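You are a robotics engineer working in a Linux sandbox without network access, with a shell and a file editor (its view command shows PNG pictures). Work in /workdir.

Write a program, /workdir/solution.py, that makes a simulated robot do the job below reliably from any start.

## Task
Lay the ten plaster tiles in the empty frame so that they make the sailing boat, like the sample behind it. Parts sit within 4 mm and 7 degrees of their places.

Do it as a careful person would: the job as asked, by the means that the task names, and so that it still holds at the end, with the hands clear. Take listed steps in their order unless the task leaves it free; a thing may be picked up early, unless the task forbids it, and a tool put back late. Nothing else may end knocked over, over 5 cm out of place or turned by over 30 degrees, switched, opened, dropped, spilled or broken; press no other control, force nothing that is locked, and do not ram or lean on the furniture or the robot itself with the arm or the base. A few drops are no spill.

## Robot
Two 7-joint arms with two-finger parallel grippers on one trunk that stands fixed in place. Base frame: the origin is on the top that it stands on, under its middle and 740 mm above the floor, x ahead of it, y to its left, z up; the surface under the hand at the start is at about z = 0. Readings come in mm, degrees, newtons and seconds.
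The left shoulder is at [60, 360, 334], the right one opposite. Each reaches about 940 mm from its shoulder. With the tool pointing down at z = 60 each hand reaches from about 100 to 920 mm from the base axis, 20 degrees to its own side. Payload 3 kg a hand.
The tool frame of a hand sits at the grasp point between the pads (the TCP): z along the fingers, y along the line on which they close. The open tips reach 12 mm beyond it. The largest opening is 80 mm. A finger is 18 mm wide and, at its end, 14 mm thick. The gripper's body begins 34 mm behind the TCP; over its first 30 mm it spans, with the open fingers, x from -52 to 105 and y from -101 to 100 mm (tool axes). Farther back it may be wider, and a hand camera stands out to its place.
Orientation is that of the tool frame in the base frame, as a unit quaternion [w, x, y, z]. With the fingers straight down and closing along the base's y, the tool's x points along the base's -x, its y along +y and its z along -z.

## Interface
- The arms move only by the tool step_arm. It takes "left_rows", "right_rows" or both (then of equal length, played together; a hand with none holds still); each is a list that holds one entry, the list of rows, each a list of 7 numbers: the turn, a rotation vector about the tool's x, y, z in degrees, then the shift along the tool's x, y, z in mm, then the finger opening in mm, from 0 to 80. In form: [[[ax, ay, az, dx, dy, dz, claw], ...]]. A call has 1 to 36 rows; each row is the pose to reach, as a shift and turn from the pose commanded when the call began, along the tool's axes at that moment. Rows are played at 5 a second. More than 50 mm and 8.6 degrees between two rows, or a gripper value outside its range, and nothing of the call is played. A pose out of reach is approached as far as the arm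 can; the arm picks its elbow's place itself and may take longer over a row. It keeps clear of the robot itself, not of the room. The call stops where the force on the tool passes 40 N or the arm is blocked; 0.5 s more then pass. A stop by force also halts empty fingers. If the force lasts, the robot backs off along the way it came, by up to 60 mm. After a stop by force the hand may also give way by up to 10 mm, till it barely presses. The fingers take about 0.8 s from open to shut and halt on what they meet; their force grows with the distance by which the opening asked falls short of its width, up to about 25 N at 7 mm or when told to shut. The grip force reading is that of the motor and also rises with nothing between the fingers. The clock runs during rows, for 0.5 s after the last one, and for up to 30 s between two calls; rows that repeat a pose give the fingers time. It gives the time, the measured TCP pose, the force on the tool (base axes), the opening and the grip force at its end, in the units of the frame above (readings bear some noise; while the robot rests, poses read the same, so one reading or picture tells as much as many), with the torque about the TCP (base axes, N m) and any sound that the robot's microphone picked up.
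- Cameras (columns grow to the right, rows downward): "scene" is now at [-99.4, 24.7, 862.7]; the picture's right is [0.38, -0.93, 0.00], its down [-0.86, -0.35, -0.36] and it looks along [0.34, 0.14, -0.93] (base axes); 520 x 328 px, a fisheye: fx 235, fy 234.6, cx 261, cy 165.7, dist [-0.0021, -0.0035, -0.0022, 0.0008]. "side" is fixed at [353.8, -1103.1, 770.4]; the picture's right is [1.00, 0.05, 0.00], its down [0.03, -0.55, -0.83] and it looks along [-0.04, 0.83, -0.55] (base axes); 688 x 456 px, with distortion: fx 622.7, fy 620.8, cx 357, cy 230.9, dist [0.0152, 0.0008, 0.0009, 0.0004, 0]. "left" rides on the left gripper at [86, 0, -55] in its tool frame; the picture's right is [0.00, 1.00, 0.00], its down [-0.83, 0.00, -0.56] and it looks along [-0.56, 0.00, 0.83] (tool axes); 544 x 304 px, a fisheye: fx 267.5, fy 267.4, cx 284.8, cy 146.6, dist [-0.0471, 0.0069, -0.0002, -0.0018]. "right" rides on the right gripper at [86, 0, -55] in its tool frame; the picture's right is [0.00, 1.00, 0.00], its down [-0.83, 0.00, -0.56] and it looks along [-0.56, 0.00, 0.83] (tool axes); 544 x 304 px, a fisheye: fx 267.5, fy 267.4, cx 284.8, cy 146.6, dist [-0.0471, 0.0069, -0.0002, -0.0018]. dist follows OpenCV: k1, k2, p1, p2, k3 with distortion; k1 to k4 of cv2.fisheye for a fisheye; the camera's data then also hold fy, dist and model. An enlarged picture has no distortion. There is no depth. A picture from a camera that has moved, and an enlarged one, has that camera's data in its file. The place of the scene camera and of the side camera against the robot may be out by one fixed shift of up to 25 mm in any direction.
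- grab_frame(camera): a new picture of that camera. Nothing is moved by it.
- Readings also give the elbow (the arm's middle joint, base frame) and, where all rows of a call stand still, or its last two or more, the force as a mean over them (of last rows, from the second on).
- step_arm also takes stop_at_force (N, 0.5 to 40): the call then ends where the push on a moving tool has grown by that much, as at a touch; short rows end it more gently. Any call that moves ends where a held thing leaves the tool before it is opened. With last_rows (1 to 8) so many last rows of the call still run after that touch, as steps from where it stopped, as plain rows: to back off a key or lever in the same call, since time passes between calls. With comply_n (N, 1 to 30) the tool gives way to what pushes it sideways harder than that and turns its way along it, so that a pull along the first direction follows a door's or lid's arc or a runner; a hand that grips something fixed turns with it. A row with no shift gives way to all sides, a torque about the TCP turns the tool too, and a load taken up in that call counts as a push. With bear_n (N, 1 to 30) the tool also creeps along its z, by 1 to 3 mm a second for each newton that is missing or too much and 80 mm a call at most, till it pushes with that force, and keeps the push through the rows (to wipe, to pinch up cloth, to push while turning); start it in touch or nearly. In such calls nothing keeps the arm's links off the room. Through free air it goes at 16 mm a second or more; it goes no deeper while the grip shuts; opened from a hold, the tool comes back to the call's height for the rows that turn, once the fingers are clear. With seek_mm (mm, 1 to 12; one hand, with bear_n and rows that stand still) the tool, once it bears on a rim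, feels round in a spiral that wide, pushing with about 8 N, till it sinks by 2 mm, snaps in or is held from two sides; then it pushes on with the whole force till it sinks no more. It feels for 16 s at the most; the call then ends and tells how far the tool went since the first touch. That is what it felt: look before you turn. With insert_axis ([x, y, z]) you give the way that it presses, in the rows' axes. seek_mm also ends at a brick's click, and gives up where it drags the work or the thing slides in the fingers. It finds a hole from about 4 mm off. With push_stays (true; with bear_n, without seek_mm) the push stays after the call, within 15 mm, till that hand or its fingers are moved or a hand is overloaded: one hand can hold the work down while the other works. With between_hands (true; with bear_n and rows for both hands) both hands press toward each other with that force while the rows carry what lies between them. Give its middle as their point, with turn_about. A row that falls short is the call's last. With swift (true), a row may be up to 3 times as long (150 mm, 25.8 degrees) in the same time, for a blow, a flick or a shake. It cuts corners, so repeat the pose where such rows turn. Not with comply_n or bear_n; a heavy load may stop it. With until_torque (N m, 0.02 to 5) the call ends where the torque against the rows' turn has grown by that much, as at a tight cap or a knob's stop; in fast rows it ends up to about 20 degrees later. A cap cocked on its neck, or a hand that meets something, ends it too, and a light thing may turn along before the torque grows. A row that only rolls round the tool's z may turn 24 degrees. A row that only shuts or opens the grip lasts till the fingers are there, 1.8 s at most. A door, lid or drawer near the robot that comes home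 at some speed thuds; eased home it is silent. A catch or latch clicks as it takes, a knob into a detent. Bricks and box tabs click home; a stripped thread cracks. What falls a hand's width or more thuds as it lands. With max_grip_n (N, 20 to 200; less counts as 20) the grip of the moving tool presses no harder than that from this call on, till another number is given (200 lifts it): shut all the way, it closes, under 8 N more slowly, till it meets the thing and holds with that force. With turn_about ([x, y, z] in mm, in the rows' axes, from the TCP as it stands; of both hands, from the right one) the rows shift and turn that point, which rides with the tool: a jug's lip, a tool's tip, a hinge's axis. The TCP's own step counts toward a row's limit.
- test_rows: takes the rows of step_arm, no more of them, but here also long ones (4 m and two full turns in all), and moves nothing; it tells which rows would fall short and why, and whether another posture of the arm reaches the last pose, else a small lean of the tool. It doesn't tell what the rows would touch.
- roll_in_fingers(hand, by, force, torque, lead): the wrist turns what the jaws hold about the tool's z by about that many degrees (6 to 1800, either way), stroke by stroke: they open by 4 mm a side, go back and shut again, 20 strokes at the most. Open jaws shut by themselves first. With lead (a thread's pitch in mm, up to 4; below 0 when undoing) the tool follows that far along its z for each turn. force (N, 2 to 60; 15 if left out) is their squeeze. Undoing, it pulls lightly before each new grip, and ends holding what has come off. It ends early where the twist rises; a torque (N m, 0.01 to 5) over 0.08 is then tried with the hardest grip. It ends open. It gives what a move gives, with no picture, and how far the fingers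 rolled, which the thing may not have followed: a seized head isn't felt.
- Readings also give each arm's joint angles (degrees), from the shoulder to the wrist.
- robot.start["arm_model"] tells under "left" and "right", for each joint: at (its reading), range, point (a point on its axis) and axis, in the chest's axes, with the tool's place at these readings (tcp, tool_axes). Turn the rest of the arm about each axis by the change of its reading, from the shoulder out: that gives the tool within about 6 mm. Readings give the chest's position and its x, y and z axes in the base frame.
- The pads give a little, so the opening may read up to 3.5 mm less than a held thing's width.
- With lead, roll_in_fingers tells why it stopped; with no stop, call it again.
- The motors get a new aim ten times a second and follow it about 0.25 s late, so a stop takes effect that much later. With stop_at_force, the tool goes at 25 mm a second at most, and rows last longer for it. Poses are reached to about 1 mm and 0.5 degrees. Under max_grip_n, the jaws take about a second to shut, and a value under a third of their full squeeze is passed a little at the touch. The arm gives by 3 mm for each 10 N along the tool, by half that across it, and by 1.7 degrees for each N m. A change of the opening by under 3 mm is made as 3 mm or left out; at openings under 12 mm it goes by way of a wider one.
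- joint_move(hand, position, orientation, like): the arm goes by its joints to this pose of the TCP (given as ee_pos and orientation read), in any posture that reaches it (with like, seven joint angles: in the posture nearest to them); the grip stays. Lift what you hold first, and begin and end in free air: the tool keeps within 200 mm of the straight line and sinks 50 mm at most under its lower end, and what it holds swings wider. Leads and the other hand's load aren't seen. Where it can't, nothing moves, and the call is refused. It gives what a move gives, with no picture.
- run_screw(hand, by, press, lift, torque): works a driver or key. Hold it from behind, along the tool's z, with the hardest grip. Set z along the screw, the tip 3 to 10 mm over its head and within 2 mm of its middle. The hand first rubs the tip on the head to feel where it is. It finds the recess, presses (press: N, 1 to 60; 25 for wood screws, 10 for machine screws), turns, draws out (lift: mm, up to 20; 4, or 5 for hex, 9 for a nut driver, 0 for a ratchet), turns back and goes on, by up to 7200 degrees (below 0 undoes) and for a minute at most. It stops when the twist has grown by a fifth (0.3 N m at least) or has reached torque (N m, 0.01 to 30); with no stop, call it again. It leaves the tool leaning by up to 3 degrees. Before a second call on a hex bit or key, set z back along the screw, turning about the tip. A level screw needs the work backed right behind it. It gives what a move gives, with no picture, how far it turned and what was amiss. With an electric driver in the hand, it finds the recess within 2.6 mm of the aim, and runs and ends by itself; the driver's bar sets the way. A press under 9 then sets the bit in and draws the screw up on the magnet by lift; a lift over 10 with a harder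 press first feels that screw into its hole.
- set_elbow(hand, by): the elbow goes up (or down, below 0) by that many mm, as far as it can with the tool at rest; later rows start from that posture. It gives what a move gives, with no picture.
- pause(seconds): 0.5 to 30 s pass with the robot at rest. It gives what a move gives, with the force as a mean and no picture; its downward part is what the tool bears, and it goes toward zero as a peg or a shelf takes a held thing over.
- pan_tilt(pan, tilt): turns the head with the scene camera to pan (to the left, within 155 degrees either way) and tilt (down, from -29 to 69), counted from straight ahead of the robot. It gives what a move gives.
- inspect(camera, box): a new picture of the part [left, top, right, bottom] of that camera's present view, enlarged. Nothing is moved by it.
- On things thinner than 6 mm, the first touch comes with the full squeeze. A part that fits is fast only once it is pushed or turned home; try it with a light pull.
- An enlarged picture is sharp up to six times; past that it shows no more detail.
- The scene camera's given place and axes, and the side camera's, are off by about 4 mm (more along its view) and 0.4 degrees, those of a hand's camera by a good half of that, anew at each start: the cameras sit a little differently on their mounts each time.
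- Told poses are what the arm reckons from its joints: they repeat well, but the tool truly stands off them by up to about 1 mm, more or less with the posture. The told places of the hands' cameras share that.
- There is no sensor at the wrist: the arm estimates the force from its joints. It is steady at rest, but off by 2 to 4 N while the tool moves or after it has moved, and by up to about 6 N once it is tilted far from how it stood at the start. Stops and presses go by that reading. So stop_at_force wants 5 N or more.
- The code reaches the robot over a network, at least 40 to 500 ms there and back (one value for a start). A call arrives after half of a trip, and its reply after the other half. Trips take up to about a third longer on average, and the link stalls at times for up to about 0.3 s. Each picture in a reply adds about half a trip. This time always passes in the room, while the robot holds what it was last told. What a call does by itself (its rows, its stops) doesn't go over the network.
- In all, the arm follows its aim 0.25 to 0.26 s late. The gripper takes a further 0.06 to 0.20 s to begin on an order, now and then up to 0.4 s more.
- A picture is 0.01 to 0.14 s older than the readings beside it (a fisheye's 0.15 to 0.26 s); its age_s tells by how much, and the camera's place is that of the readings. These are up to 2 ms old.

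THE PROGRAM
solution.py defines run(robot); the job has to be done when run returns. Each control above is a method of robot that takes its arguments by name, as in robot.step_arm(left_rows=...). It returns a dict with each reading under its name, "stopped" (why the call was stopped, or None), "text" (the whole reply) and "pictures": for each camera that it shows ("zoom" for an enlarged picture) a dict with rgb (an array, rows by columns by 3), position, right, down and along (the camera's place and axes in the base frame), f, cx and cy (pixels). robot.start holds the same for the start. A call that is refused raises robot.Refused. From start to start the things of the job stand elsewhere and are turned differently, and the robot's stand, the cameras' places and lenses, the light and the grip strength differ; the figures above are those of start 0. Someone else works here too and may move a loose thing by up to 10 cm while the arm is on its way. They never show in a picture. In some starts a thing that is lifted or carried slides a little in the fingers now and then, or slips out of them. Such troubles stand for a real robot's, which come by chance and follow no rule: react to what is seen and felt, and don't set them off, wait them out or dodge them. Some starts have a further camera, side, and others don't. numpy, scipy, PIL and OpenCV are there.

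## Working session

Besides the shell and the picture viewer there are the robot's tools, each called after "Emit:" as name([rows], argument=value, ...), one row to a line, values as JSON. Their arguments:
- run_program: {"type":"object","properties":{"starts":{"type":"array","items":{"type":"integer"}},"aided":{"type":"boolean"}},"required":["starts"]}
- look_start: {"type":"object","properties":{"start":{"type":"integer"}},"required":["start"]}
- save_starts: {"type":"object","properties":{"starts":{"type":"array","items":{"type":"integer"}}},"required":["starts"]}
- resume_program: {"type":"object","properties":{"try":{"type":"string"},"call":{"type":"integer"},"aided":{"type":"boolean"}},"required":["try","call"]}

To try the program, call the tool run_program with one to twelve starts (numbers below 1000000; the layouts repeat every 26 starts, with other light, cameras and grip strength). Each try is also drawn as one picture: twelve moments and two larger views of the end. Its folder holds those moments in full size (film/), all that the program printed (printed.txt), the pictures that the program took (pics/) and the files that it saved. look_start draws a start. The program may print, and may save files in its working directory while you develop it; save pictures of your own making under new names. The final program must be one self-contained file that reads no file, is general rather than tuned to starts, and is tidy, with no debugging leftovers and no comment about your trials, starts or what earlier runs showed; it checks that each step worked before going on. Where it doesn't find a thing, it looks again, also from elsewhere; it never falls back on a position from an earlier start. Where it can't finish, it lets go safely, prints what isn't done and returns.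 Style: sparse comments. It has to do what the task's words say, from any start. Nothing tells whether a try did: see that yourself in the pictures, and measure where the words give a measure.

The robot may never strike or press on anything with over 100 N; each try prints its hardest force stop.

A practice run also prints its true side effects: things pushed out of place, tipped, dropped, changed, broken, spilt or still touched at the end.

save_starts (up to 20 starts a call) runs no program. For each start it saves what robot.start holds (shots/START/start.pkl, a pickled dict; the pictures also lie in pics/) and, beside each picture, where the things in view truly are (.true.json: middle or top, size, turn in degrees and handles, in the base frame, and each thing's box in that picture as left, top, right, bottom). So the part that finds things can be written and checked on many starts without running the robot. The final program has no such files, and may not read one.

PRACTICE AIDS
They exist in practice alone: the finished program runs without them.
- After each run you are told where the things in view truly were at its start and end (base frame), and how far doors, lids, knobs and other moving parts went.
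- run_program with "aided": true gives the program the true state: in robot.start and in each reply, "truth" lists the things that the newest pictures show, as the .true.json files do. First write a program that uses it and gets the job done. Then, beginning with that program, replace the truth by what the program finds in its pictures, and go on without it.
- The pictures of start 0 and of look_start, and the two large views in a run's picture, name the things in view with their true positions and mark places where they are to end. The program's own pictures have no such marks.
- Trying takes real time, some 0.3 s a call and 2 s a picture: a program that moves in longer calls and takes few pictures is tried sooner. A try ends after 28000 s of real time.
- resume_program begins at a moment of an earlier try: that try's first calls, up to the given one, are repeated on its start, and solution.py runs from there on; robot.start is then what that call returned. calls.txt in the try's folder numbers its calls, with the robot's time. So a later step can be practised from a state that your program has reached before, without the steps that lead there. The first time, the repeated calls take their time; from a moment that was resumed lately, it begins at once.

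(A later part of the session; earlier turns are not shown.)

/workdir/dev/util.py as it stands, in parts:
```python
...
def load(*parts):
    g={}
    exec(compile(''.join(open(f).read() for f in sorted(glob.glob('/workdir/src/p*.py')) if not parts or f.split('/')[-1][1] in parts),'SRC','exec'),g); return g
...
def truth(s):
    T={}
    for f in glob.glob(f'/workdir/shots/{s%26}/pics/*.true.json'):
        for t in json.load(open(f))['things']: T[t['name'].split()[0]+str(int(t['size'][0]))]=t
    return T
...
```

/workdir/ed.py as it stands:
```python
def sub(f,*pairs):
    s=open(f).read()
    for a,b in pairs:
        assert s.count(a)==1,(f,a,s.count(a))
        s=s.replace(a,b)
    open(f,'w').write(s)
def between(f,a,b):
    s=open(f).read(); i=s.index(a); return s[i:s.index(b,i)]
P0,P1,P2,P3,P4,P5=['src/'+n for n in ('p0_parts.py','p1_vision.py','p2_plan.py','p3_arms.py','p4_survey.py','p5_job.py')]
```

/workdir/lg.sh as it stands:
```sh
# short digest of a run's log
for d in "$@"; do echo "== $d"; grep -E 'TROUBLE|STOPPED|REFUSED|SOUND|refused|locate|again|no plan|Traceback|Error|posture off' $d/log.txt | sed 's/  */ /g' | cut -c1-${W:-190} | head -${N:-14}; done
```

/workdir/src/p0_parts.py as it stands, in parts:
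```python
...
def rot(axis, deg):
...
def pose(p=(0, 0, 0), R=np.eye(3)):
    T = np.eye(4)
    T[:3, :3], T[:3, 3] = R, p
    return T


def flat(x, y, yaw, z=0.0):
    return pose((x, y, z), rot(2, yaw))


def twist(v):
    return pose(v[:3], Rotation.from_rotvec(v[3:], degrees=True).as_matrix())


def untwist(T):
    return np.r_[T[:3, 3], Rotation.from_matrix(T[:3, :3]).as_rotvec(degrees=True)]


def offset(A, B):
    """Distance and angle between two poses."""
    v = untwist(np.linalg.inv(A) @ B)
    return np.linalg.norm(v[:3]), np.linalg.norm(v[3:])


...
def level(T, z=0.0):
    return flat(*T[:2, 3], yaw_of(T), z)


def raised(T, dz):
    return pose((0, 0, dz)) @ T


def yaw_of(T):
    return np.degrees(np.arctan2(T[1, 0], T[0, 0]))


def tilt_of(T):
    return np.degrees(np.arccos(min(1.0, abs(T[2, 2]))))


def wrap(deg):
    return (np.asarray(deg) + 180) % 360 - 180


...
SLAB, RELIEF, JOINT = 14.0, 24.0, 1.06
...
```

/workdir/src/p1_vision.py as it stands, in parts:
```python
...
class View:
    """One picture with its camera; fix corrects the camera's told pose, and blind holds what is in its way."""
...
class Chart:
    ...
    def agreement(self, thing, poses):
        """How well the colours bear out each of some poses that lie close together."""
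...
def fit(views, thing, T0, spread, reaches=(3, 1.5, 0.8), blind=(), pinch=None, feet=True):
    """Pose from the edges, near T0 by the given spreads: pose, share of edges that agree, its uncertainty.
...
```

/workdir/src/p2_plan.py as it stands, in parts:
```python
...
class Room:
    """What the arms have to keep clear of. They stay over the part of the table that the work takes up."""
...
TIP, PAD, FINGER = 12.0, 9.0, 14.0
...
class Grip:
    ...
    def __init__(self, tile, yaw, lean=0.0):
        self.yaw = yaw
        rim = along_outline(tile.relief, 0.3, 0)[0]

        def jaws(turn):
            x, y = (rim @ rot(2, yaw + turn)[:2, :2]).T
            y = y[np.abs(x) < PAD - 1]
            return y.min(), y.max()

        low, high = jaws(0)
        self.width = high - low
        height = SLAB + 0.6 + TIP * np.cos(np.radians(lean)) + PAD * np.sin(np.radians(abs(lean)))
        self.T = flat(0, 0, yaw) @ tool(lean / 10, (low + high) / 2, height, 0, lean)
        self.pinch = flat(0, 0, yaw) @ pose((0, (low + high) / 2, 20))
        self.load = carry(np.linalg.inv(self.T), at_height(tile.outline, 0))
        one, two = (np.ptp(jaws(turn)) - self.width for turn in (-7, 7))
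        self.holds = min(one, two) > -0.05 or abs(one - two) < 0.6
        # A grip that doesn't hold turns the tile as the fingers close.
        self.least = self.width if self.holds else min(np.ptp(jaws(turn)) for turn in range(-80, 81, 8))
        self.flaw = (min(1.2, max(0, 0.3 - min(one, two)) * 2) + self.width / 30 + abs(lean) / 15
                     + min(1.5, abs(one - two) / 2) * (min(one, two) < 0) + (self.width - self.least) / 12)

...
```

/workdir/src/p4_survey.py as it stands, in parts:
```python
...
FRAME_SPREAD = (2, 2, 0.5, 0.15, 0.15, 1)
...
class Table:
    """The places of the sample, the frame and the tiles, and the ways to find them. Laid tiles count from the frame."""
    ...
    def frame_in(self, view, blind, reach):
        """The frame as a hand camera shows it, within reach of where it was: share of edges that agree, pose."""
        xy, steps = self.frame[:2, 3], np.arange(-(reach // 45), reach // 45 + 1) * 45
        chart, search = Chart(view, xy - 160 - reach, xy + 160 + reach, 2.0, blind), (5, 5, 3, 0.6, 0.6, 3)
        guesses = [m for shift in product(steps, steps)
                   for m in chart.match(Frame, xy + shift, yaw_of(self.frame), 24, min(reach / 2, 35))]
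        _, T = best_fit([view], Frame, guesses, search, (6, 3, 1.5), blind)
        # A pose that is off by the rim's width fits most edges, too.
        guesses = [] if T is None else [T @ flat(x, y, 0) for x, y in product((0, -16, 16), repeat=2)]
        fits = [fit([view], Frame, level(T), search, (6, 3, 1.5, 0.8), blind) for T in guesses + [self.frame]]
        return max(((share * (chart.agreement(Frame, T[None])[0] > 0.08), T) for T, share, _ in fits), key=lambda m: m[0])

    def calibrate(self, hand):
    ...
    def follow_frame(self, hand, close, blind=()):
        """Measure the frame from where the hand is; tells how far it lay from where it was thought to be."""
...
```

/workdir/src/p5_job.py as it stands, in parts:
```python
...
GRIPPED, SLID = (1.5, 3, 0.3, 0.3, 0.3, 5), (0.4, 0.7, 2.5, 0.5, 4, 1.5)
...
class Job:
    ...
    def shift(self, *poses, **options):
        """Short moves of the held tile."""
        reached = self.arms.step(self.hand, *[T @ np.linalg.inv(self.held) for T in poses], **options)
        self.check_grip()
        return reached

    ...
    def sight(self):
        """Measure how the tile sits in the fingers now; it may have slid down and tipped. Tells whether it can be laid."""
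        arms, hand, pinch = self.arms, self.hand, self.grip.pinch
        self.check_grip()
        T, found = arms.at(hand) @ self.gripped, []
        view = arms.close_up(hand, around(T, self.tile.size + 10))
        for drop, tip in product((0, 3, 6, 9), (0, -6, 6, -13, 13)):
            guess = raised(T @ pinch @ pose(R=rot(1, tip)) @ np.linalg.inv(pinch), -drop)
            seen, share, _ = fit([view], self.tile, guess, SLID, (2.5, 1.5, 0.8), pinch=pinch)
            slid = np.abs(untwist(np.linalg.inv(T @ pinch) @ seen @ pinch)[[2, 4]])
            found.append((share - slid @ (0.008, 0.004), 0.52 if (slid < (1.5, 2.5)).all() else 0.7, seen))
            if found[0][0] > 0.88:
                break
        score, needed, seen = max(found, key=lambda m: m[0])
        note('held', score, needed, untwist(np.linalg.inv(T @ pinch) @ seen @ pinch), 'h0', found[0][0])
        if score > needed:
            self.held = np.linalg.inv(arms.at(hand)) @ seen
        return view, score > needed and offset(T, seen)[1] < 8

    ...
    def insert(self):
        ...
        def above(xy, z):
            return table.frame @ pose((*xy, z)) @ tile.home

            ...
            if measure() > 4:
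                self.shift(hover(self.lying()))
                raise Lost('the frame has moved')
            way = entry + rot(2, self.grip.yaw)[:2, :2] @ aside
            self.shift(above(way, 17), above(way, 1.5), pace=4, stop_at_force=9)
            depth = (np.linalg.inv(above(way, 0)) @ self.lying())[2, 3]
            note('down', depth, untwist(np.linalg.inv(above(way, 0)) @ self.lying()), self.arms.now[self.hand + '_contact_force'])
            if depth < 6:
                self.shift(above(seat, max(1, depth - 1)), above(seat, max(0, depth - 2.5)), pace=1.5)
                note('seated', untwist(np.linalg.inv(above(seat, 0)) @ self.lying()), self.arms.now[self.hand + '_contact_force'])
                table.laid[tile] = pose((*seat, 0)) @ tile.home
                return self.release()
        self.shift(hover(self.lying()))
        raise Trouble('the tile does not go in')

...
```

View /workdir/v.png

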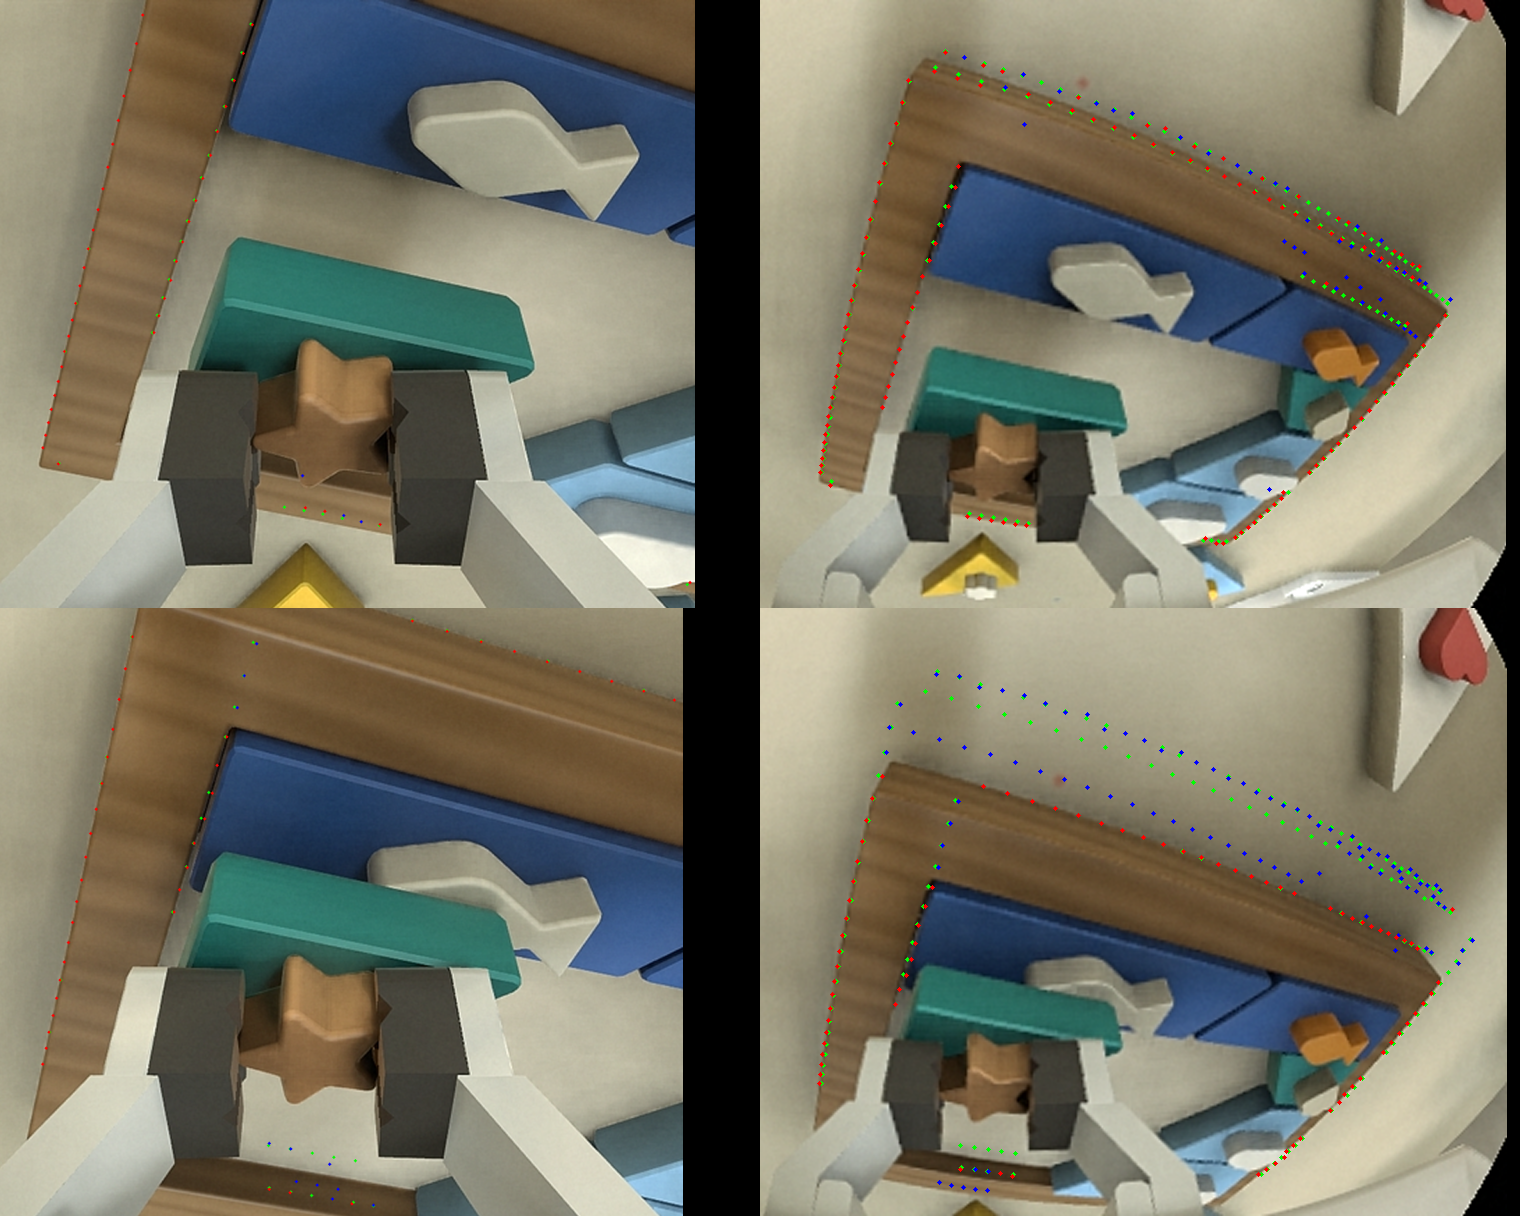

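```bash
cd /workdir; cat > t30.py <<'E'
# follow_frame replay with displaced starts
from dev.util import *
g=load(); g['note']=lambda *a:None; globals().update({k:v for k,v in g.items() if not k.startswith('__')})
rng=np.random.default_rng(0); size=float(sys.argv[1]); out=[]
for kind,run,n,i,VD,T0,spread,reaches,blind,pinch,o in pickle.load(open('replay.pkl','rb')):
    if kind!='frame' or o[1]>float(sys.argv[2]): continue
    V=[]
    for vd in VD: v=View.__new__(View); v.__dict__=dict(vd); v.rgb=np.float32(v.rgb); V.append(v)
    F=truth(int(run.split('start')[1]))['plaque202']; Tt=flat(*F['centre'][:2],yaw_of(T0)+wrap(2*(F['yaw']-yaw_of(T0)))/2)
    class A: pass
    arms=A(); arms.room=Room(); arms.picture=lambda h:V[1]
    tb=Table(arms); tb.sample=flat(900,0,0); a=rng.uniform(0,6.28); tb.blind=lambda *a:[]
    tb.frame=level(T0)@flat(size*np.cos(a),size*np.sin(a),rng.normal()*size/5); t=time.time()
    try: tb.follow_frame('left',V[0],blind); e=untwist(np.linalg.inv(Tt)@tb.frame)[[0,1,5]]; sh=fit(V,Frame,tb.frame,FRAME_SPREAD,blind=blind)[1]
    except Lost: e=np.full(3,np.nan); sh=0
    out.append((np.nan_to_num(np.hypot(*e[:2]),nan=99),run,n,e,sh,time.time()-t))
out.sort(key=lambda m:-m[0])
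for o in out[:6]: print(o[1],o[2],o[3],round(o[4],2))
print(len(out),'share',np.percentile([o[4] for o in out],[0,10,50]),'time',np.mean([o[5] for o in out]).round(1))
E
python t30.py 0 0.86 > o1 & python t30.py 4 0.86 > o2; wait; cat o1 o2;  python t30.py 16 0.86 > o1 & python t30.py 60 0.86 > o2; wait; cat o1 o2
```

```text
023_start39 267 [ 0.74 -2.63  0.81] 0.77
023_start39 290 [ 0.84 -2.38  0.5 ] 0.67
023_start39 293 [ 0.81 -2.33  0.49] 0.72
024_start64 339 [ 0.42  1.62 -0.16] 0.79
024_start56 264 [0.04 1.65 0.05] 0.79
024_start64 295 [ 0.39  1.49 -0.08] 0.72
26 share [0.67 0.71 0.81] time 0.7
024_start64 339 [nan nan nan] 0
023_start39 267 [ 0.73 -2.64  0.8 ] 0.77
023_start39 290 [ 0.85 -2.39  0.5 ] 0.67
023_start39 293 [ 0.81 -2.32  0.49] 0.72
024_start56 264 [0.02 1.66 0.08] 0.74
024_start59 252 [-1.54 -0.13 -0.07] 0.88
26 share [0.   0.71 0.81] time 0.9
023_start39 267 [ 0.73 -2.64  0.8 ] 0.75
023_start39 290 [ 0.84 -2.38  0.5 ] 0.67
023_start39 293 [ 0.82 -2.32  0.49] 0.71
024_start64 339 [ 0.42  1.64 -0.17] 0.79
024_start56 264 [0.02 1.66 0.08] 0.74
024_start64 295 [ 0.39  1.49 -0.08] 0.72
26 share [0.67 0.72 0.81] time 1.3
024_start63 295 [  -1.88 -143.6    -0.3 ] 0.96
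023_start34 294 [-0.9  26.8   0.43] 0.57
023_start39 267 [ 0.73 -2.64  0.8 ] 0.75
023_start39 290 [ 0.85 -2.38  0.5 ] 0.67
023_start39 293 [ 0.81 -2.32  0.49] 0.71
024_start64 339 [ 0.42  1.64 -0.17] 0.79
26 share [0.57 0.71 0.81] time 1.3
```

```bash
cd /workdir; python - <<'E'
from ed import *
sub(P4,
("""        guesses = [] if T is None else [T @ flat(x, y, 0) for x, y in product((0, -16, 16), repeat=2)]
        fits = [fit([view], Frame, level(T), search, (6, 3, 1.5, 0.8), blind) for T in guesses + [self.frame]]
        return max(((share * (chart.agreement(Frame, T[None])[0] > 0.08), T) for T, share, _ in fits), key=lambda m: m[0])
""","""        guesses = [start @ flat(x, y, 0) for start, by in ((T, 16), (self.frame, 4)) if start is not None
                   for x, y in product((0, -by, by), repeat=2)]
        fits = [fit([view], Frame, level(T), search, (6, 3, 1.5, 0.8), blind) for T in guesses]
        return max(((share * (doubt[:2].max() < 1.5 and chart.agreement(Frame, T[None])[0] > 0.08), T)
                    for T, share, doubt in fits), key=lambda m: m[0])
"""))
sub(P5,
("""        for drop, tip in product((0, 3, 6, 9), (0, -6, 6, -13, 13)):
            guess = raised(T @ pinch @ pose(R=rot(1, tip)) @ np.linalg.inv(pinch), -drop)
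""","""        for turn, drop, tip in product((0, -7, 7), (0, 3, 6, 9), (0, -6, 6, -13, 13)):
            guess = raised(T @ pinch @ twist(np.array([0, 0, 0, 0, tip, turn])) @ np.linalg.inv(pinch), -drop)
"""),
("""seen @ pinch)[[2, 4]])
            found.append((share - slid @ (0.008, 0.004), 0.52 if (slid < (1.5, 2.5)).all() else 0.7, seen))
""","""seen @ pinch)[[2, 4, 5]])
            found.append((share - slid @ (0.008, 0.004, 0.004), 0.52 if (slid < (1.5, 2.5, 3)).all() else 0.7, seen))
"""),
("score > needed and offset(T, seen)[1] < 8","score > needed and tilt_of(np.linalg.inv(T) @ seen) < 8"))
E
cat > t31.py <<'E'
# sight replay
from dev.util import *
g=load(); g['note']=lambda *a:None; globals().update({k:v for k,v in g.items() if not k.startswith('__')})
for d in sorted(sum([glob.glob(f'runs/{a}*') for a in sys.argv[2:]],[])):
    by={}
    for r in fits(g,d[5:]):
        if tuple(r['spread'])==SLID: by.setdefault(r['n'],[]).append(r)
    for n,R in by.items():
        was=max(r['out'][1] for r in R)
        if was>float(sys.argv[1]): continue
        r=R[0]; V=r['get'](); T=r['T0']; pinch=r['pinch']; found=[]
        for turn, drop, tip in product((0, -7, 7), (0, 3, 6, 9), (0, -6, 6, -13, 13)):
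            guess = raised(T @ pinch @ twist(np.array([0, 0, 0, 0, tip, turn])) @ np.linalg.inv(pinch), -drop)
            seen, share, _ = fit(V, r['obj'], guess, SLID, (2.5, 1.5, 0.8), pinch=pinch)
            e=untwist(np.linalg.inv(T @ pinch) @ seen @ pinch)
            found.append((share - np.abs(e[[2,4,5]]) @ (0.008, 0.004, 0.004),e))
        s,e=max(found,key=lambda m:m[0]); s0,e0=max(found[:20],key=lambda m:m[0])
        print(d[5:],n,r['thing'],'%.2f'%s0,e0[[2,4,5]].round(1),'-> %.2f'%s,e.round(1))
E
python t30.py 4 0.86 > o1 & python t31.py 0.78 024 023 > o2; wait; cat o1 o2
```

```text
023_start39 267 [ 0.73 -2.64  0.8 ] 0.77
023_start39 290 [ 0.85 -2.39  0.5 ] 0.67
023_start39 293 [ 0.81 -2.32  0.49] 0.72
024_start64 339 [ 0.42  1.62 -0.17] 0.79
024_start56 264 [0.02 1.66 0.08] 0.74
024_start59 252 [-1.54 -0.13 -0.07] 0.88
26 share [0.67 0.72 0.81] time 1.1
023_start29 185 3 0.73 [ 0.1 -2.1 -0.9] -> 0.74 [ 0.  -0.   0.1  0.  12.6  7. ]
023_start34 144 5 0.53 [-3.7  6.9  0.2] -> 0.60 [ 0.  -0.3 -2.3 -0.2  6.1  6.2]
023_start35 278 6 0.60 [-4.2  1.2  0.1] -> 0.60 [-0.1  0.  -4.2  0.   1.2  0.1]
023_start35 286 6 0.51 [-0.8 11.2 -1.2] -> 0.51 [-0.1  0.9 -0.8 -0.1 11.2 -1.2]
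023_start39 121 1 0.74 [-1.8  0.8 -0.6] -> 0.74 [-0.2  1.4 -1.8  0.2  0.8 -0.6]
024_start56 82 0 0.65 [-8.9  2.8  2.4] -> 0.71 [ 0.8  0.2  1.2  0.6 -0.9  5.4]
024_start57 114 1 0.44 [-4.2 13.4  0.4] -> 0.64 [ -0.6   0.1  -0.3   0.  -12.2  -6.9]
024_start57 120 1 0.29 [ 0.8  4.2 -0.2] -> 0.58 [ -0.    1.6  -0.5  -0.1 -11.2  -6.4]
024_start57 144 1 0.63 [-1.2 -7.9  2.6] -> 0.63 [ 0.1 -1.2 -1.2 -0.3 -7.9  2.6]
024_start57 150 1 0.65 [ -0.9 -10.4   2.6] -> 0.70 [ -0.    0.4  -0.3   0.4 -14.3   4.9]
024_start57 867 5 0.28 [ 0.9  1.3 -0.2] -> 0.28 [ 0.1 -0.3  0.9 -0.   1.3 -0.2]
024_start57 975 3 0.64 [ 0.1 -2.1 -0.9] -> 0.64 [ 0.   0.7 -2.9 -0.1 12.7 -7.5]
024_start57 1153 8 0.62 [-8.2 15.8  2.6] -> 0.62 [ 0.2 -0.2 -8.2  0.  15.8  2.6]
024_start57 1159 8 0.52 [-7.9 14.8  2.4] -> 0.52 [ 0.1  0.1 -7.9 -0.  14.8  2.4]
024_start58 271 4 0.74 [ 0.2 -3.5  1. ] -> 0.74 [ 0.  -0.7  0.2 -0.1 -3.5  1. ]
024_start62 77 1 0.77 [ 0.5 -0.9 -0.6] -> 0.77 [-0.1  1.1  0.5 -0.  -0.9 -0.6]
024_start64 52 0 0.53 [-0.3  0.5 -0.1] -> 0.96 [ 1.1 -0.  -1.1  0.9 -1.5  6.9]
024_start64 55 0 0.67 [ 0.  11.9  1.8] -> 0.84 [ 0.2 -0.  -0.7  0.4 -0.9  6.5]
024_start64 62 0 0.46 [-1.7  0.  -0.2] -> 0.89 [ 0.7 -0.2 -2.  -0.6 -1.9  7.1]
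024_start64 85 0 0.66 [-3.7 15.7  1.7] -> 0.90 [-0.4  0.3 -2.7 -0.7 -0.1  7.1]
024_start64 92 0 0.53 [-1.9 15.5  1.1] -> 0.91 [ 0.3  0.5 -1.7 -0.   0.3  6.8]
```

```bash
cd /workdir; sed -i 's/slid @ (0.008, 0.004, 0.004)/slid @ (0.008, 0.004, 0.007)/' src/p5_job.py; for s in 56 63; do grep -v '  check' runs/024_start$s/log.txt | grep -B9 -A6 -E 'STOPPED.*(passed|40)' | sed 's/  */ /g' | cut -c1-190; echo; done; grep -B6 -A2 'did not get' runs/02[34]_*/log.txt | cut -c1-200
```

```text
[203 p54 326s] grip 15.4 16.21 [ 0.32 -0.06 -0.2 -0.09 0.07 -0.19] [2.0, 0.9, 0.5]
[204 p55 326s] gripped 1.0 [ 0.6 -0.87 -0.01 -0. -0.02 0.01] [0.26 0.22 0.26 0.3 0.26 0.55] 1
[209 p56 335s] held 0.87 0.52 [ 0.3 0.58 1.1 -0.01 0.12 -0. ] h0 0.86
[210 p57 335s] frame 0.88 [-0.16 -0.01 0.49 -0.04 -0.05 0.08] [0.14 0.09 0.11 0.12 0.08 0.08]
[210 p57 335s] seats [2. 0.8] [-0.8 -0.2] 3.07 0.33
[212 p58 338s] held 0.9 0.52 [ 0.33 0.65 1.23 -0.02 0.65 -0.13] h0 0.88
[213 p59 338s] frame 0.93 [-0.01 0.01 0.12 0.01 -0.02 0.02] [0.19 0.12 0.13 0.12 0.12 0.1 ]
[214 p59 341s] down 1.0 [ 0.14 -0.29 1. 0.09 0.01 -0.15] [1.1, -0.5, 0.0]
[215 p59 343s] seated [ 0.41 0.15 0.9 0.01 0.1 -0.15] [1.0, -0.5, 3.2]
[216 p59 344s] STOPPED step_arm stopped in row 1 (left hand): the force on the tool passed its limit at 40 N (the readings are from after the 
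[220 p61 347s] frame 0.92 [ 0.25 0.12 -0.26 0.04 0.03 -0.06] [0.15 0.1 0.13 0.13 0.07 0.09]
[220 p61 347s] plan large-cloud sky tile left 0 0.0 [ -22.01 10.06 9.58 153.79 -5.92 16.36 -174. ] [338.07 129.83 14.12]
[224 p62 355s] look large-cloud sky tile 0.73 [-3.99 1.97 0.2 -0. -0.01 -0.46]
[229 p62 363s] grip 19.6 20.6 [ 0.17 -0.06 0.1 0.23 0.02 -0.08] [1.4, -0.3, -0.7]
[230 p63 363s] gripped 1.0 [ 0.74 0.3 0.11 -0. 0.04 -0.68] [0.23 0.24 0.26 0.3 0.25 0.53] 1
[235 p64 372s] held 0.98 0.7 [ 0.02 0.03 -1.93 -0.02 0.93 0.34] h0 0.84

[266 p70 336s] frame 0.92 [-0.78 0.1 0.42 0.05 -0.11 0.28] [0.26 0.16 0.19 0.12 0.12 0.16]
[266 p70 336s] seats [-2. 2.] [ 0.8 -0.8] 3.13 0.33
[268 p71 338s] held 0.98 0.52 [ 0.01 -0.13 -0.6 0.11 -0.55 -0.38] h0 0.98
[269 p72 338s] frame 0.88 [ 0.2 0.14 0.05 0.02 0.01 -0.03] [0.47 0.18 0.23 0.14 0.13 0.19]
[270 p72 340s] down 1.69 [-0.07 0.35 1.69 -0.05 -0.14 -0.2 ] [0.6, 1.0, -0.4]
[271 p72 342s] seated [ 0.16 -0.17 0.59 -0.05 -0.14 -0.2 ] [-0.5, -0.9, 1.3]
[276 p74 346s] frame 0.91 [ 0.06 -0.25 0.21 -0.04 0.04 -0.11] [0.15 0.07 0.09 0.09 0.12 0.06]
[276 p74 346s] plan sun sky tile right 123 0.0 [ 46.37 43.48 31.18 101.7 -31.08 43.64 -44. ] [206.97 13.67 14.46]
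[279 p75 350s] look sun sky tile 0.46 [0.93 0.67 0.21 0.01 0.01 0.7 ]
[284 p75 357s] STOPPED step_arm stopped in row 1 (right hand): the force on the tool passed its limit at 40 N (the readings are from after the
[284 p75 357s] grip 27.0 27.33 [ 0.39 -0.28 -0.7 -0.25 -0.03 0.17] [-0.2, 0.8, 2.3]
[285 p76 357s] gripped 1.0 [ 0.77 0.55 0.15 -0.07 -0.05 -0.82] [0.21 0.15 0.26 0.28 0.24 0.31] 1
[291 p77 366s] held 1.0 0.52 [-0.27 -1.79 0.1 -0.28 -0.1 0.15] h0 1.0
[292 p78 366s] frame 0.96 [-0.15 0.8 -0.67 0.02 -0.03 -0.01] [0.16 0.14 0.22 0.14 0.1 0.15]
[292 p78 366s] seats [-0.4 -0.4] [0.8 0.8] 1.5 0.33
[294 p79 367s] held 1.0 0.52 [-0.34 -1.48 0.52 -0.22 -0.06 0.16] h0 1.0

runs/023_start34/log.txt-[125 p40 198s] frame 0.95 [ 0.41 -0.11 -0.02 -0.    0.02  0.08] [0.14 0.16 0.09 0.08 0.12 0.11]
runs/023_start34/log.txt-[125 p40 198s]   check 1 orange-fish  0.91 [-0.77 -1.28 -0.01  0.02  0.   -0.3 ] 0.02 [0.6  0.35 0.49 0.5  0.5  0.62]
runs/023_start34/log.txt-[125 p40 198s]   check 1 white-fish s 0.89 [-0.19  1.15 -0.34 -0.11  0.17 -0.31] 0.5 [0.36 0.23 0.4  0.46 0.45 0.34]
runs/023_start34/log.txt-[125 p40 198s]   check 1 shell wave t 1.0 [-1.06 -0.96 -0.02 -0.02 -0.02 -0.56] 0.03 [0.56 0.6  0.48 0.5  0.5  1.42]
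runs/023_start34/log.txt-[125 p40 198s] plan small-cloud sky tile left 200 -37.0 [  59.72   37.66   16.35  107.98   41.97   42.91 -122.  ] [260. -70.   0.]
runs/023_start34/log.txt-[129 p41 206s] look small-cloud sky tile 0.44 [-3.08  1.62 -0.01  0.   -0.   -0.19]
runs/023_start34/log.txt:[130 p41 209s] TROUBLE the hand did not get to the tile
runs/023_start34/log.txt-[130 p41 209s] plan small-cloud sky tile left 200 -37.0 [  59.43   37.46   16.9   108.52   41.81   42.57 -122.  ] [260. -70.   0.]
runs/023_start34/log.txt-[133 p42 212s] look small-cloud sky tile 0.43 [-0.08  0.12  0.06 -0.   -0.   -0.02]
```

```bash
cd /workdir; ls runs/024_start56; sed -n 214,218p runs/024_start56/calls.txt | cut -c1-400; sed -n 282,286p runs/024_start63/calls.txt | cut -c1-400; grep -h 'passed its limit' runs/0*/log.txt | wc -l; grep -B1 'passed its limit' runs/02*/log.txt | cut -c1-170; cat runs/024_start56/printed.txt | head
```

```text
calls.txt
film
film.png
fits.pkl
log.txt
pics
printed.txt
solution.py
214 341.0 s step_arm
215 342.8 s step_arm
216 343.9 s step_arm
217 345.2 s step_arm
218 346.6 s step_arm
282 354.5 s step_arm
283 355.6 s step_arm
284 356.9 s step_arm
285 356.9 s inspect
286 358.8 s step_arm
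4
runs/022_start31/log.txt-[320 p98 379s] look sun sky tile 0.69 [-0.69 -1.15  0.1   0.01 -0.    0.45]
runs/022_start31/log.txt:[323 p98 383s] STOPPED step_arm stopped in row 1 (right hand): the force on the tool passed its limit at 40 N (the readings are from after the
--
runs/022_start31/log.txt-[328 p99 389s] look sun sky tile 0.77 [ 0.85  0.3   0.4   0.01 -0.02  0.23]
runs/022_start31/log.txt:[331 p99 393s] STOPPED step_arm stopped in row 1 (right hand): the force on the tool passed its limit at 40 N (the readings are from after the
--
runs/024_start56/log.txt-[215 p59 343s] seated [ 0.41  0.15  0.9   0.01  0.1  -0.15] [1.0, -0.5, 3.2]
runs/024_start56/log.txt:[216 p59 344s] STOPPED step_arm stopped in row 1 (left hand): the force on the tool passed its limit at 40 N (the readings are from after the 
--
runs/024_start63/log.txt-[279 p75 350s] look sun sky tile 0.46 [0.93 0.67 0.21 0.01 0.01 0.7 ]
runs/024_start63/log.txt:[284 p75 357s] STOPPED step_arm stopped in row 1 (right hand): the force on the tool passed its limit at 40 N (the readings are from after the
Trying again: the tile is not seen in the fingers.
Trying again: the arm was stopped: stopped (left hand): the held thing left the tool; the commanded pose is now the measured one.
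Trying again: the heart sail tile slipped out.
All ten tiles are laid.
```

```bash
cd /workdir; python - <<'E'
from ed import *
sub(P2,("height = SLAB + 0.6 + TIP","height = SLAB + 0.9 + TIP"))
sub(P5,("self.shift(above(seat, max(1, depth - 1)), above(seat, max(0, depth - 2.5)), pace=1.5)","self.shift(above(seat, max(1.2, depth - 1)), above(seat, max(0.4, depth - 2.5)), pace=1.5)"))
E
for s in 62 66; do grep -B1 'no free way' runs/024_start$s/log.txt | sed 's/  */ /g' | cut -c1-170 | grep -v TROUBLE | head -9; grep -E 'found' runs/024_start$s/log.txt | cut -c1-80 | head -0; done; grep -E 'look|plan' runs/024_start66/log.txt | tail -14 | head -6 | cut -c1-170
```

```text
[99 p32 162s] plan shell wave tile right 132 0.0 [ 86.91 20.02 -79.72 165.35 62.07 22.41 -90. ] [303.24 -51.65 14.03]
[101 p32 168s] plan shell wave tile right 312 0.0 [-101.94 8.43 81.23 168.37 -39.23 13.25 -200. ] [303.24 -51.65 14.03]
[101 p32 168s] plan shell wave tile right 84 0.0 [ 87.4 20.13 -79.94 165.46 62.34 22.49 -42. ] [303.24 -51.65 14.03]
[101 p32 168s] plan shell wave tile right 264 0.0 [-102.35 7.43 82.55 168.85 -36.18 12.55 -154. ] [303.24 -51.65 14.03]
[101 p32 168s] plan shell wave tile right 132 0.0 [ 86.91 20.02 -79.72 165.35 62.07 22.41 -90. ] [303.24 -51.65 14.03]
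[101 p32 168s] plan shell wave tile right 312 0.0 [-101.94 8.43 81.23 168.37 -39.23 13.25 -200. ] [303.24 -51.65 14.03]
[101 p32 168s] plan shell wave tile right 84 0.0 [ 87.4 20.13 -79.94 165.46 62.34 22.49 -42. ] [303.24 -51.65 14.03]
[101 p32 168s] plan shell wave tile right 264 0.0 [-102.35 7.43 82.55 168.85 -36.18 12.55 -154. ] [303.24 -51.65 14.03]
[40 p13 63s] plan orange-fish sea tile left 0 0.0 [ 82.37 21.58 -82.32 166.72 65.55 23.61 34. ] [342.19 94.93 14. ]
[42 p13 69s] plan orange-fish sea tile left 0 0.0 [ 82.37 21.58 -82.32 166.72 65.55 23.61 34. ] [342.19 94.93 14. ]
[42 p13 69s] plan orange-fish sea tile left 0 0.0 [ 82.37 21.58 -82.32 166.72 65.55 23.61 34. ] [342.19 94.93 14. ]
[42 p13 69s] plan orange-fish sea tile left 0 0.0 [ 82.37 21.58 -82.32 166.72 65.55 23.61 34. ] [342.19 94.93 14. ]
[42 p13 69s] plan orange-fish sea tile left 0 0.0 [ 82.37 21.58 -82.32 166.72 65.55 23.61 34. ] [342.19 94.93 14. ]
[42 p13 69s] plan orange-fish sea tile left 0 0.0 [ 82.37 21.58 -82.32 166.72 65.55 23.61 34. ] [342.19 94.93 14. ]
[42 p13 69s] plan orange-fish sea tile left 0 0.0 [ 82.37 21.58 -82.32 166.72 65.55 23.61 34. ] [342.19 94.93 14. ]
[42 p13 69s] plan orange-fish sea tile left 0 0.0 [ 82.37 21.58 -82.32 166.72 65.55 23.61 34. ] [342.19 94.93 14. ]
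[37 p12 53s] plan orange-fish sea tile right 0 0.0 [ 68.19  66.74  -0.16  49.74   0.16  63.52 -30.  ] [342.19  94.93  14.  ]
[40 p13 63s] look orange-fish sea tile 0.5 [80.43 -5.01 -0.02  0.    0.   -1.06]
[40 p13 63s] plan orange-fish sea tile left 0 0.0 [ 82.37  21.58 -82.32 166.72  65.55  23.61  34.  ] [342.19  94.93  14.  ]
[42 p13 69s] plan orange-fish sea tile left 0 0.0 [ 82.37  21.58 -82.32 166.72  65.55  23.61  34.  ] [342.19  94.93  14.  ]
[42 p13 69s] plan orange-fish sea tile left 0 0.0 [ 82.37  21.58 -82.32 166.72  65.55  23.61  34.  ] [342.19  94.93  14.  ]
[42 p13 69s] plan orange-fish sea tile left 0 0.0 [ 82.37  21.58 -82.32 166.72  65.55  23.61  34.  ] [342.19  94.93  14.  ]
```

```bash
cd /workdir; python - <<'E'
from dev.util import *
for s in range(26):
    T=truth(s); S=T.get('sample202'); F=T['plaque202']
    print(s, F['yaw'], S and S['yaw'], end=' | ')
print(); print(F); print(S)
E
cat start0/pics/000_scene.json | head -30; ls start0/pics
```

```text
0 -104.0 -86.0 | 1 -100.0 -62.0 | 2 -15.0 -101.0 | 3 -100.0 -82.0 | 4 -76.0 -97.0 | 5 17.0 -71.0 | 6 -143.0 -102.0 | 7 172.0 -95.0 | 8 -16.0 -105.0 | 9 -76.0 -88.0 | 10 180.0 -100.0 | 11 -169.0 -98.0 | 12 -4.0 None | 13 -80.0 -118.0 | 14 168.0 None | 15 54.0 -68.0 | 16 -153.0 -100.0 | 17 100.0 -71.0 | 18 -74.0 -73.0 | 19 158.0 -121.0 | 20 -103.0 -65.0 | 21 -82.0 -73.0 | 22 -12.0 -119.0 | 23 3.0 -74.0 | 24 -88.0 -64.0 | 25 -92.0 -119.0 | 
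{'name': 'plaque frame', 'centre': [352.0, 95.0, 12.0], 'size': [202.0, 160.0, 24.0], 'yaw': -92.0, 'tilt': 0, 'foot_top_z': [0.0, 24.0], 'box': [80, -77, 251, 61]}
{'name': 'sample plaque', 'centre': [573.0, 145.0, 93.0], 'size': [202.0, 132.0, 185.0], 'yaw': -119.0, 'tilt': 0, 'foot_top_z': [0.0, 185.0], 'box': [114, 53, 289, 233]}
{"position": [-99.4, 24.7, 862.7], "right": [0.3772, -0.9261, 0.0], "down": [-0.8632, -0.3516, -0.3624], "along": [0.3356, 0.1367, -0.932], "f": 235.0, "cx": 261.0, "cy": 165.7, "fy": 234.6, "dist": [-0.0021, -0.0035, -0.0022, 0.0008], "model": "fisheye", "age_s": 0.229}000_left.json
000_left.png
000_right.json
000_right.png
000_scene.json
000_scene.png
000_side.json
000_side.png
```

Emit:
look_start(start=17)

```text
time: 0.0
left_ee_pos: [539.1, 306.0, 253.8]
left_orientation: [0.0, 0.0, 1.0, 0.0]
left_contact_force: [0.0, 0.0, 0.0]
left_wrist_torque: [0.0, 0.0, 0.0]
left_finger_gap: 80.0
left_grip_force: 0.1
left_joint angles: [3.9, -5.2, 2.5, 137.2, 0.3, 48.0, 6.2]
left_elbow: [112.9, 353.1, 656.0]
right_ee_pos: [551.7, -95.3, 277.8]
right_orientation: [0.0, -0.001, 1.0, 0.0]
right_contact_force: [0.0, 0.0, 0.0]
right_wrist_torque: [0.0, 0.0, 0.0]
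right_finger_gap: 80.0
right_grip_force: 0.0
right_joint angles: [23.8, 5.1, 4.6, 120.6, -0.5, 54.3, 28.6]
right_elbow: [157.9, -310.1, 642.0]
chest position: [0.0, -0.3, 334.1]
chest axes: [[1.0, 0.0, 0.0], [0.0, 1.0, 0.0], [0.0, 0.0, 1.0]]
head pan, tilt: [15.7, 67.6]
pictures: runs/025_start17/pics/000_scene.png, runs/025_start17/pics/000_right.png, runs/025_start17/pics/000_left.png, runs/025_start17/pics/000_side.png
```

View /workdir/runs/025_start17/pics/000_side.png

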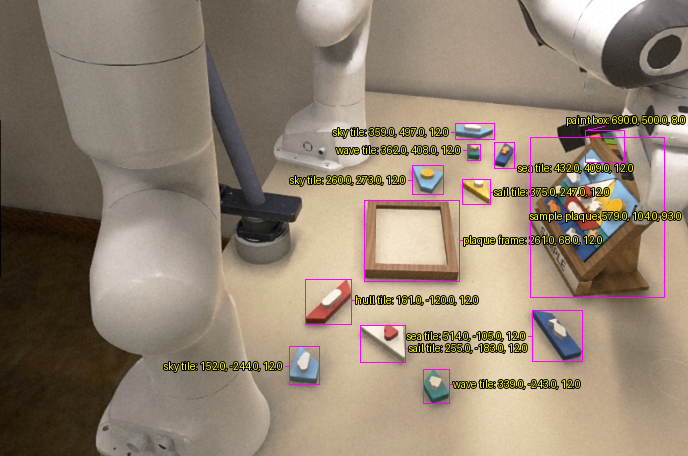

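```bash
cd /workdir; ls -R runs/025_start17 | head -20; python - <<'E'
import json,glob
for f in glob.glob('shots/17/pics/*side*.true.json'):
    d=json.load(open(f)); print(d.keys()); print({k:v for k,v in d.items() if k!='things'}); print([ (t['name'],t['centre'],t['yaw']) for t in d['things']])
E
```

```text
runs/025_start17:
pics

runs/025_start17/pics:
000_left.json
000_left.png
000_right.json
000_right.png
000_scene.json
000_scene.png
000_side.json
000_side.png
dict_keys(['time_s', 'things'])
{'time_s': 0.0}
[('plaque frame', [261.0, 68.0, 12.0], 100.0), ('sea tile', [432.0, 409.0, 12.0], 74.0), ('sea tile', [514.0, -105.0, 12.0], -62.0), ('wave tile', [339.0, -243.0, 12.0], 124.0), ('wave tile', [362.0, 408.0, 12.0], -87.0), ('hull tile', [161.0, -120.0, 12.0], 64.0), ('sail tile', [255.0, -183.0, 12.0], 100.0), ('sail tile', [375.0, 247.0, 12.0], -167.0), ('sky tile', [152.0, -244.0, 12.0], 95.0), ('sky tile', [359.0, 497.0, 12.0], 0.0), ('sky tile', [260.0, 273.0, 12.0], -15.0), ('sample plaque', [579.0, 104.0, 93.0], -71.0), ('paint box', [690.0, 500.0, 8.0], -86.0), ('art brush', [703.0, -375.0, 125.0], 5.0), ('art brush', [710.0, -385.0, 126.0], 8.0), ('art brush', [705.0, -402.0, 126.0], -41.0)]
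```

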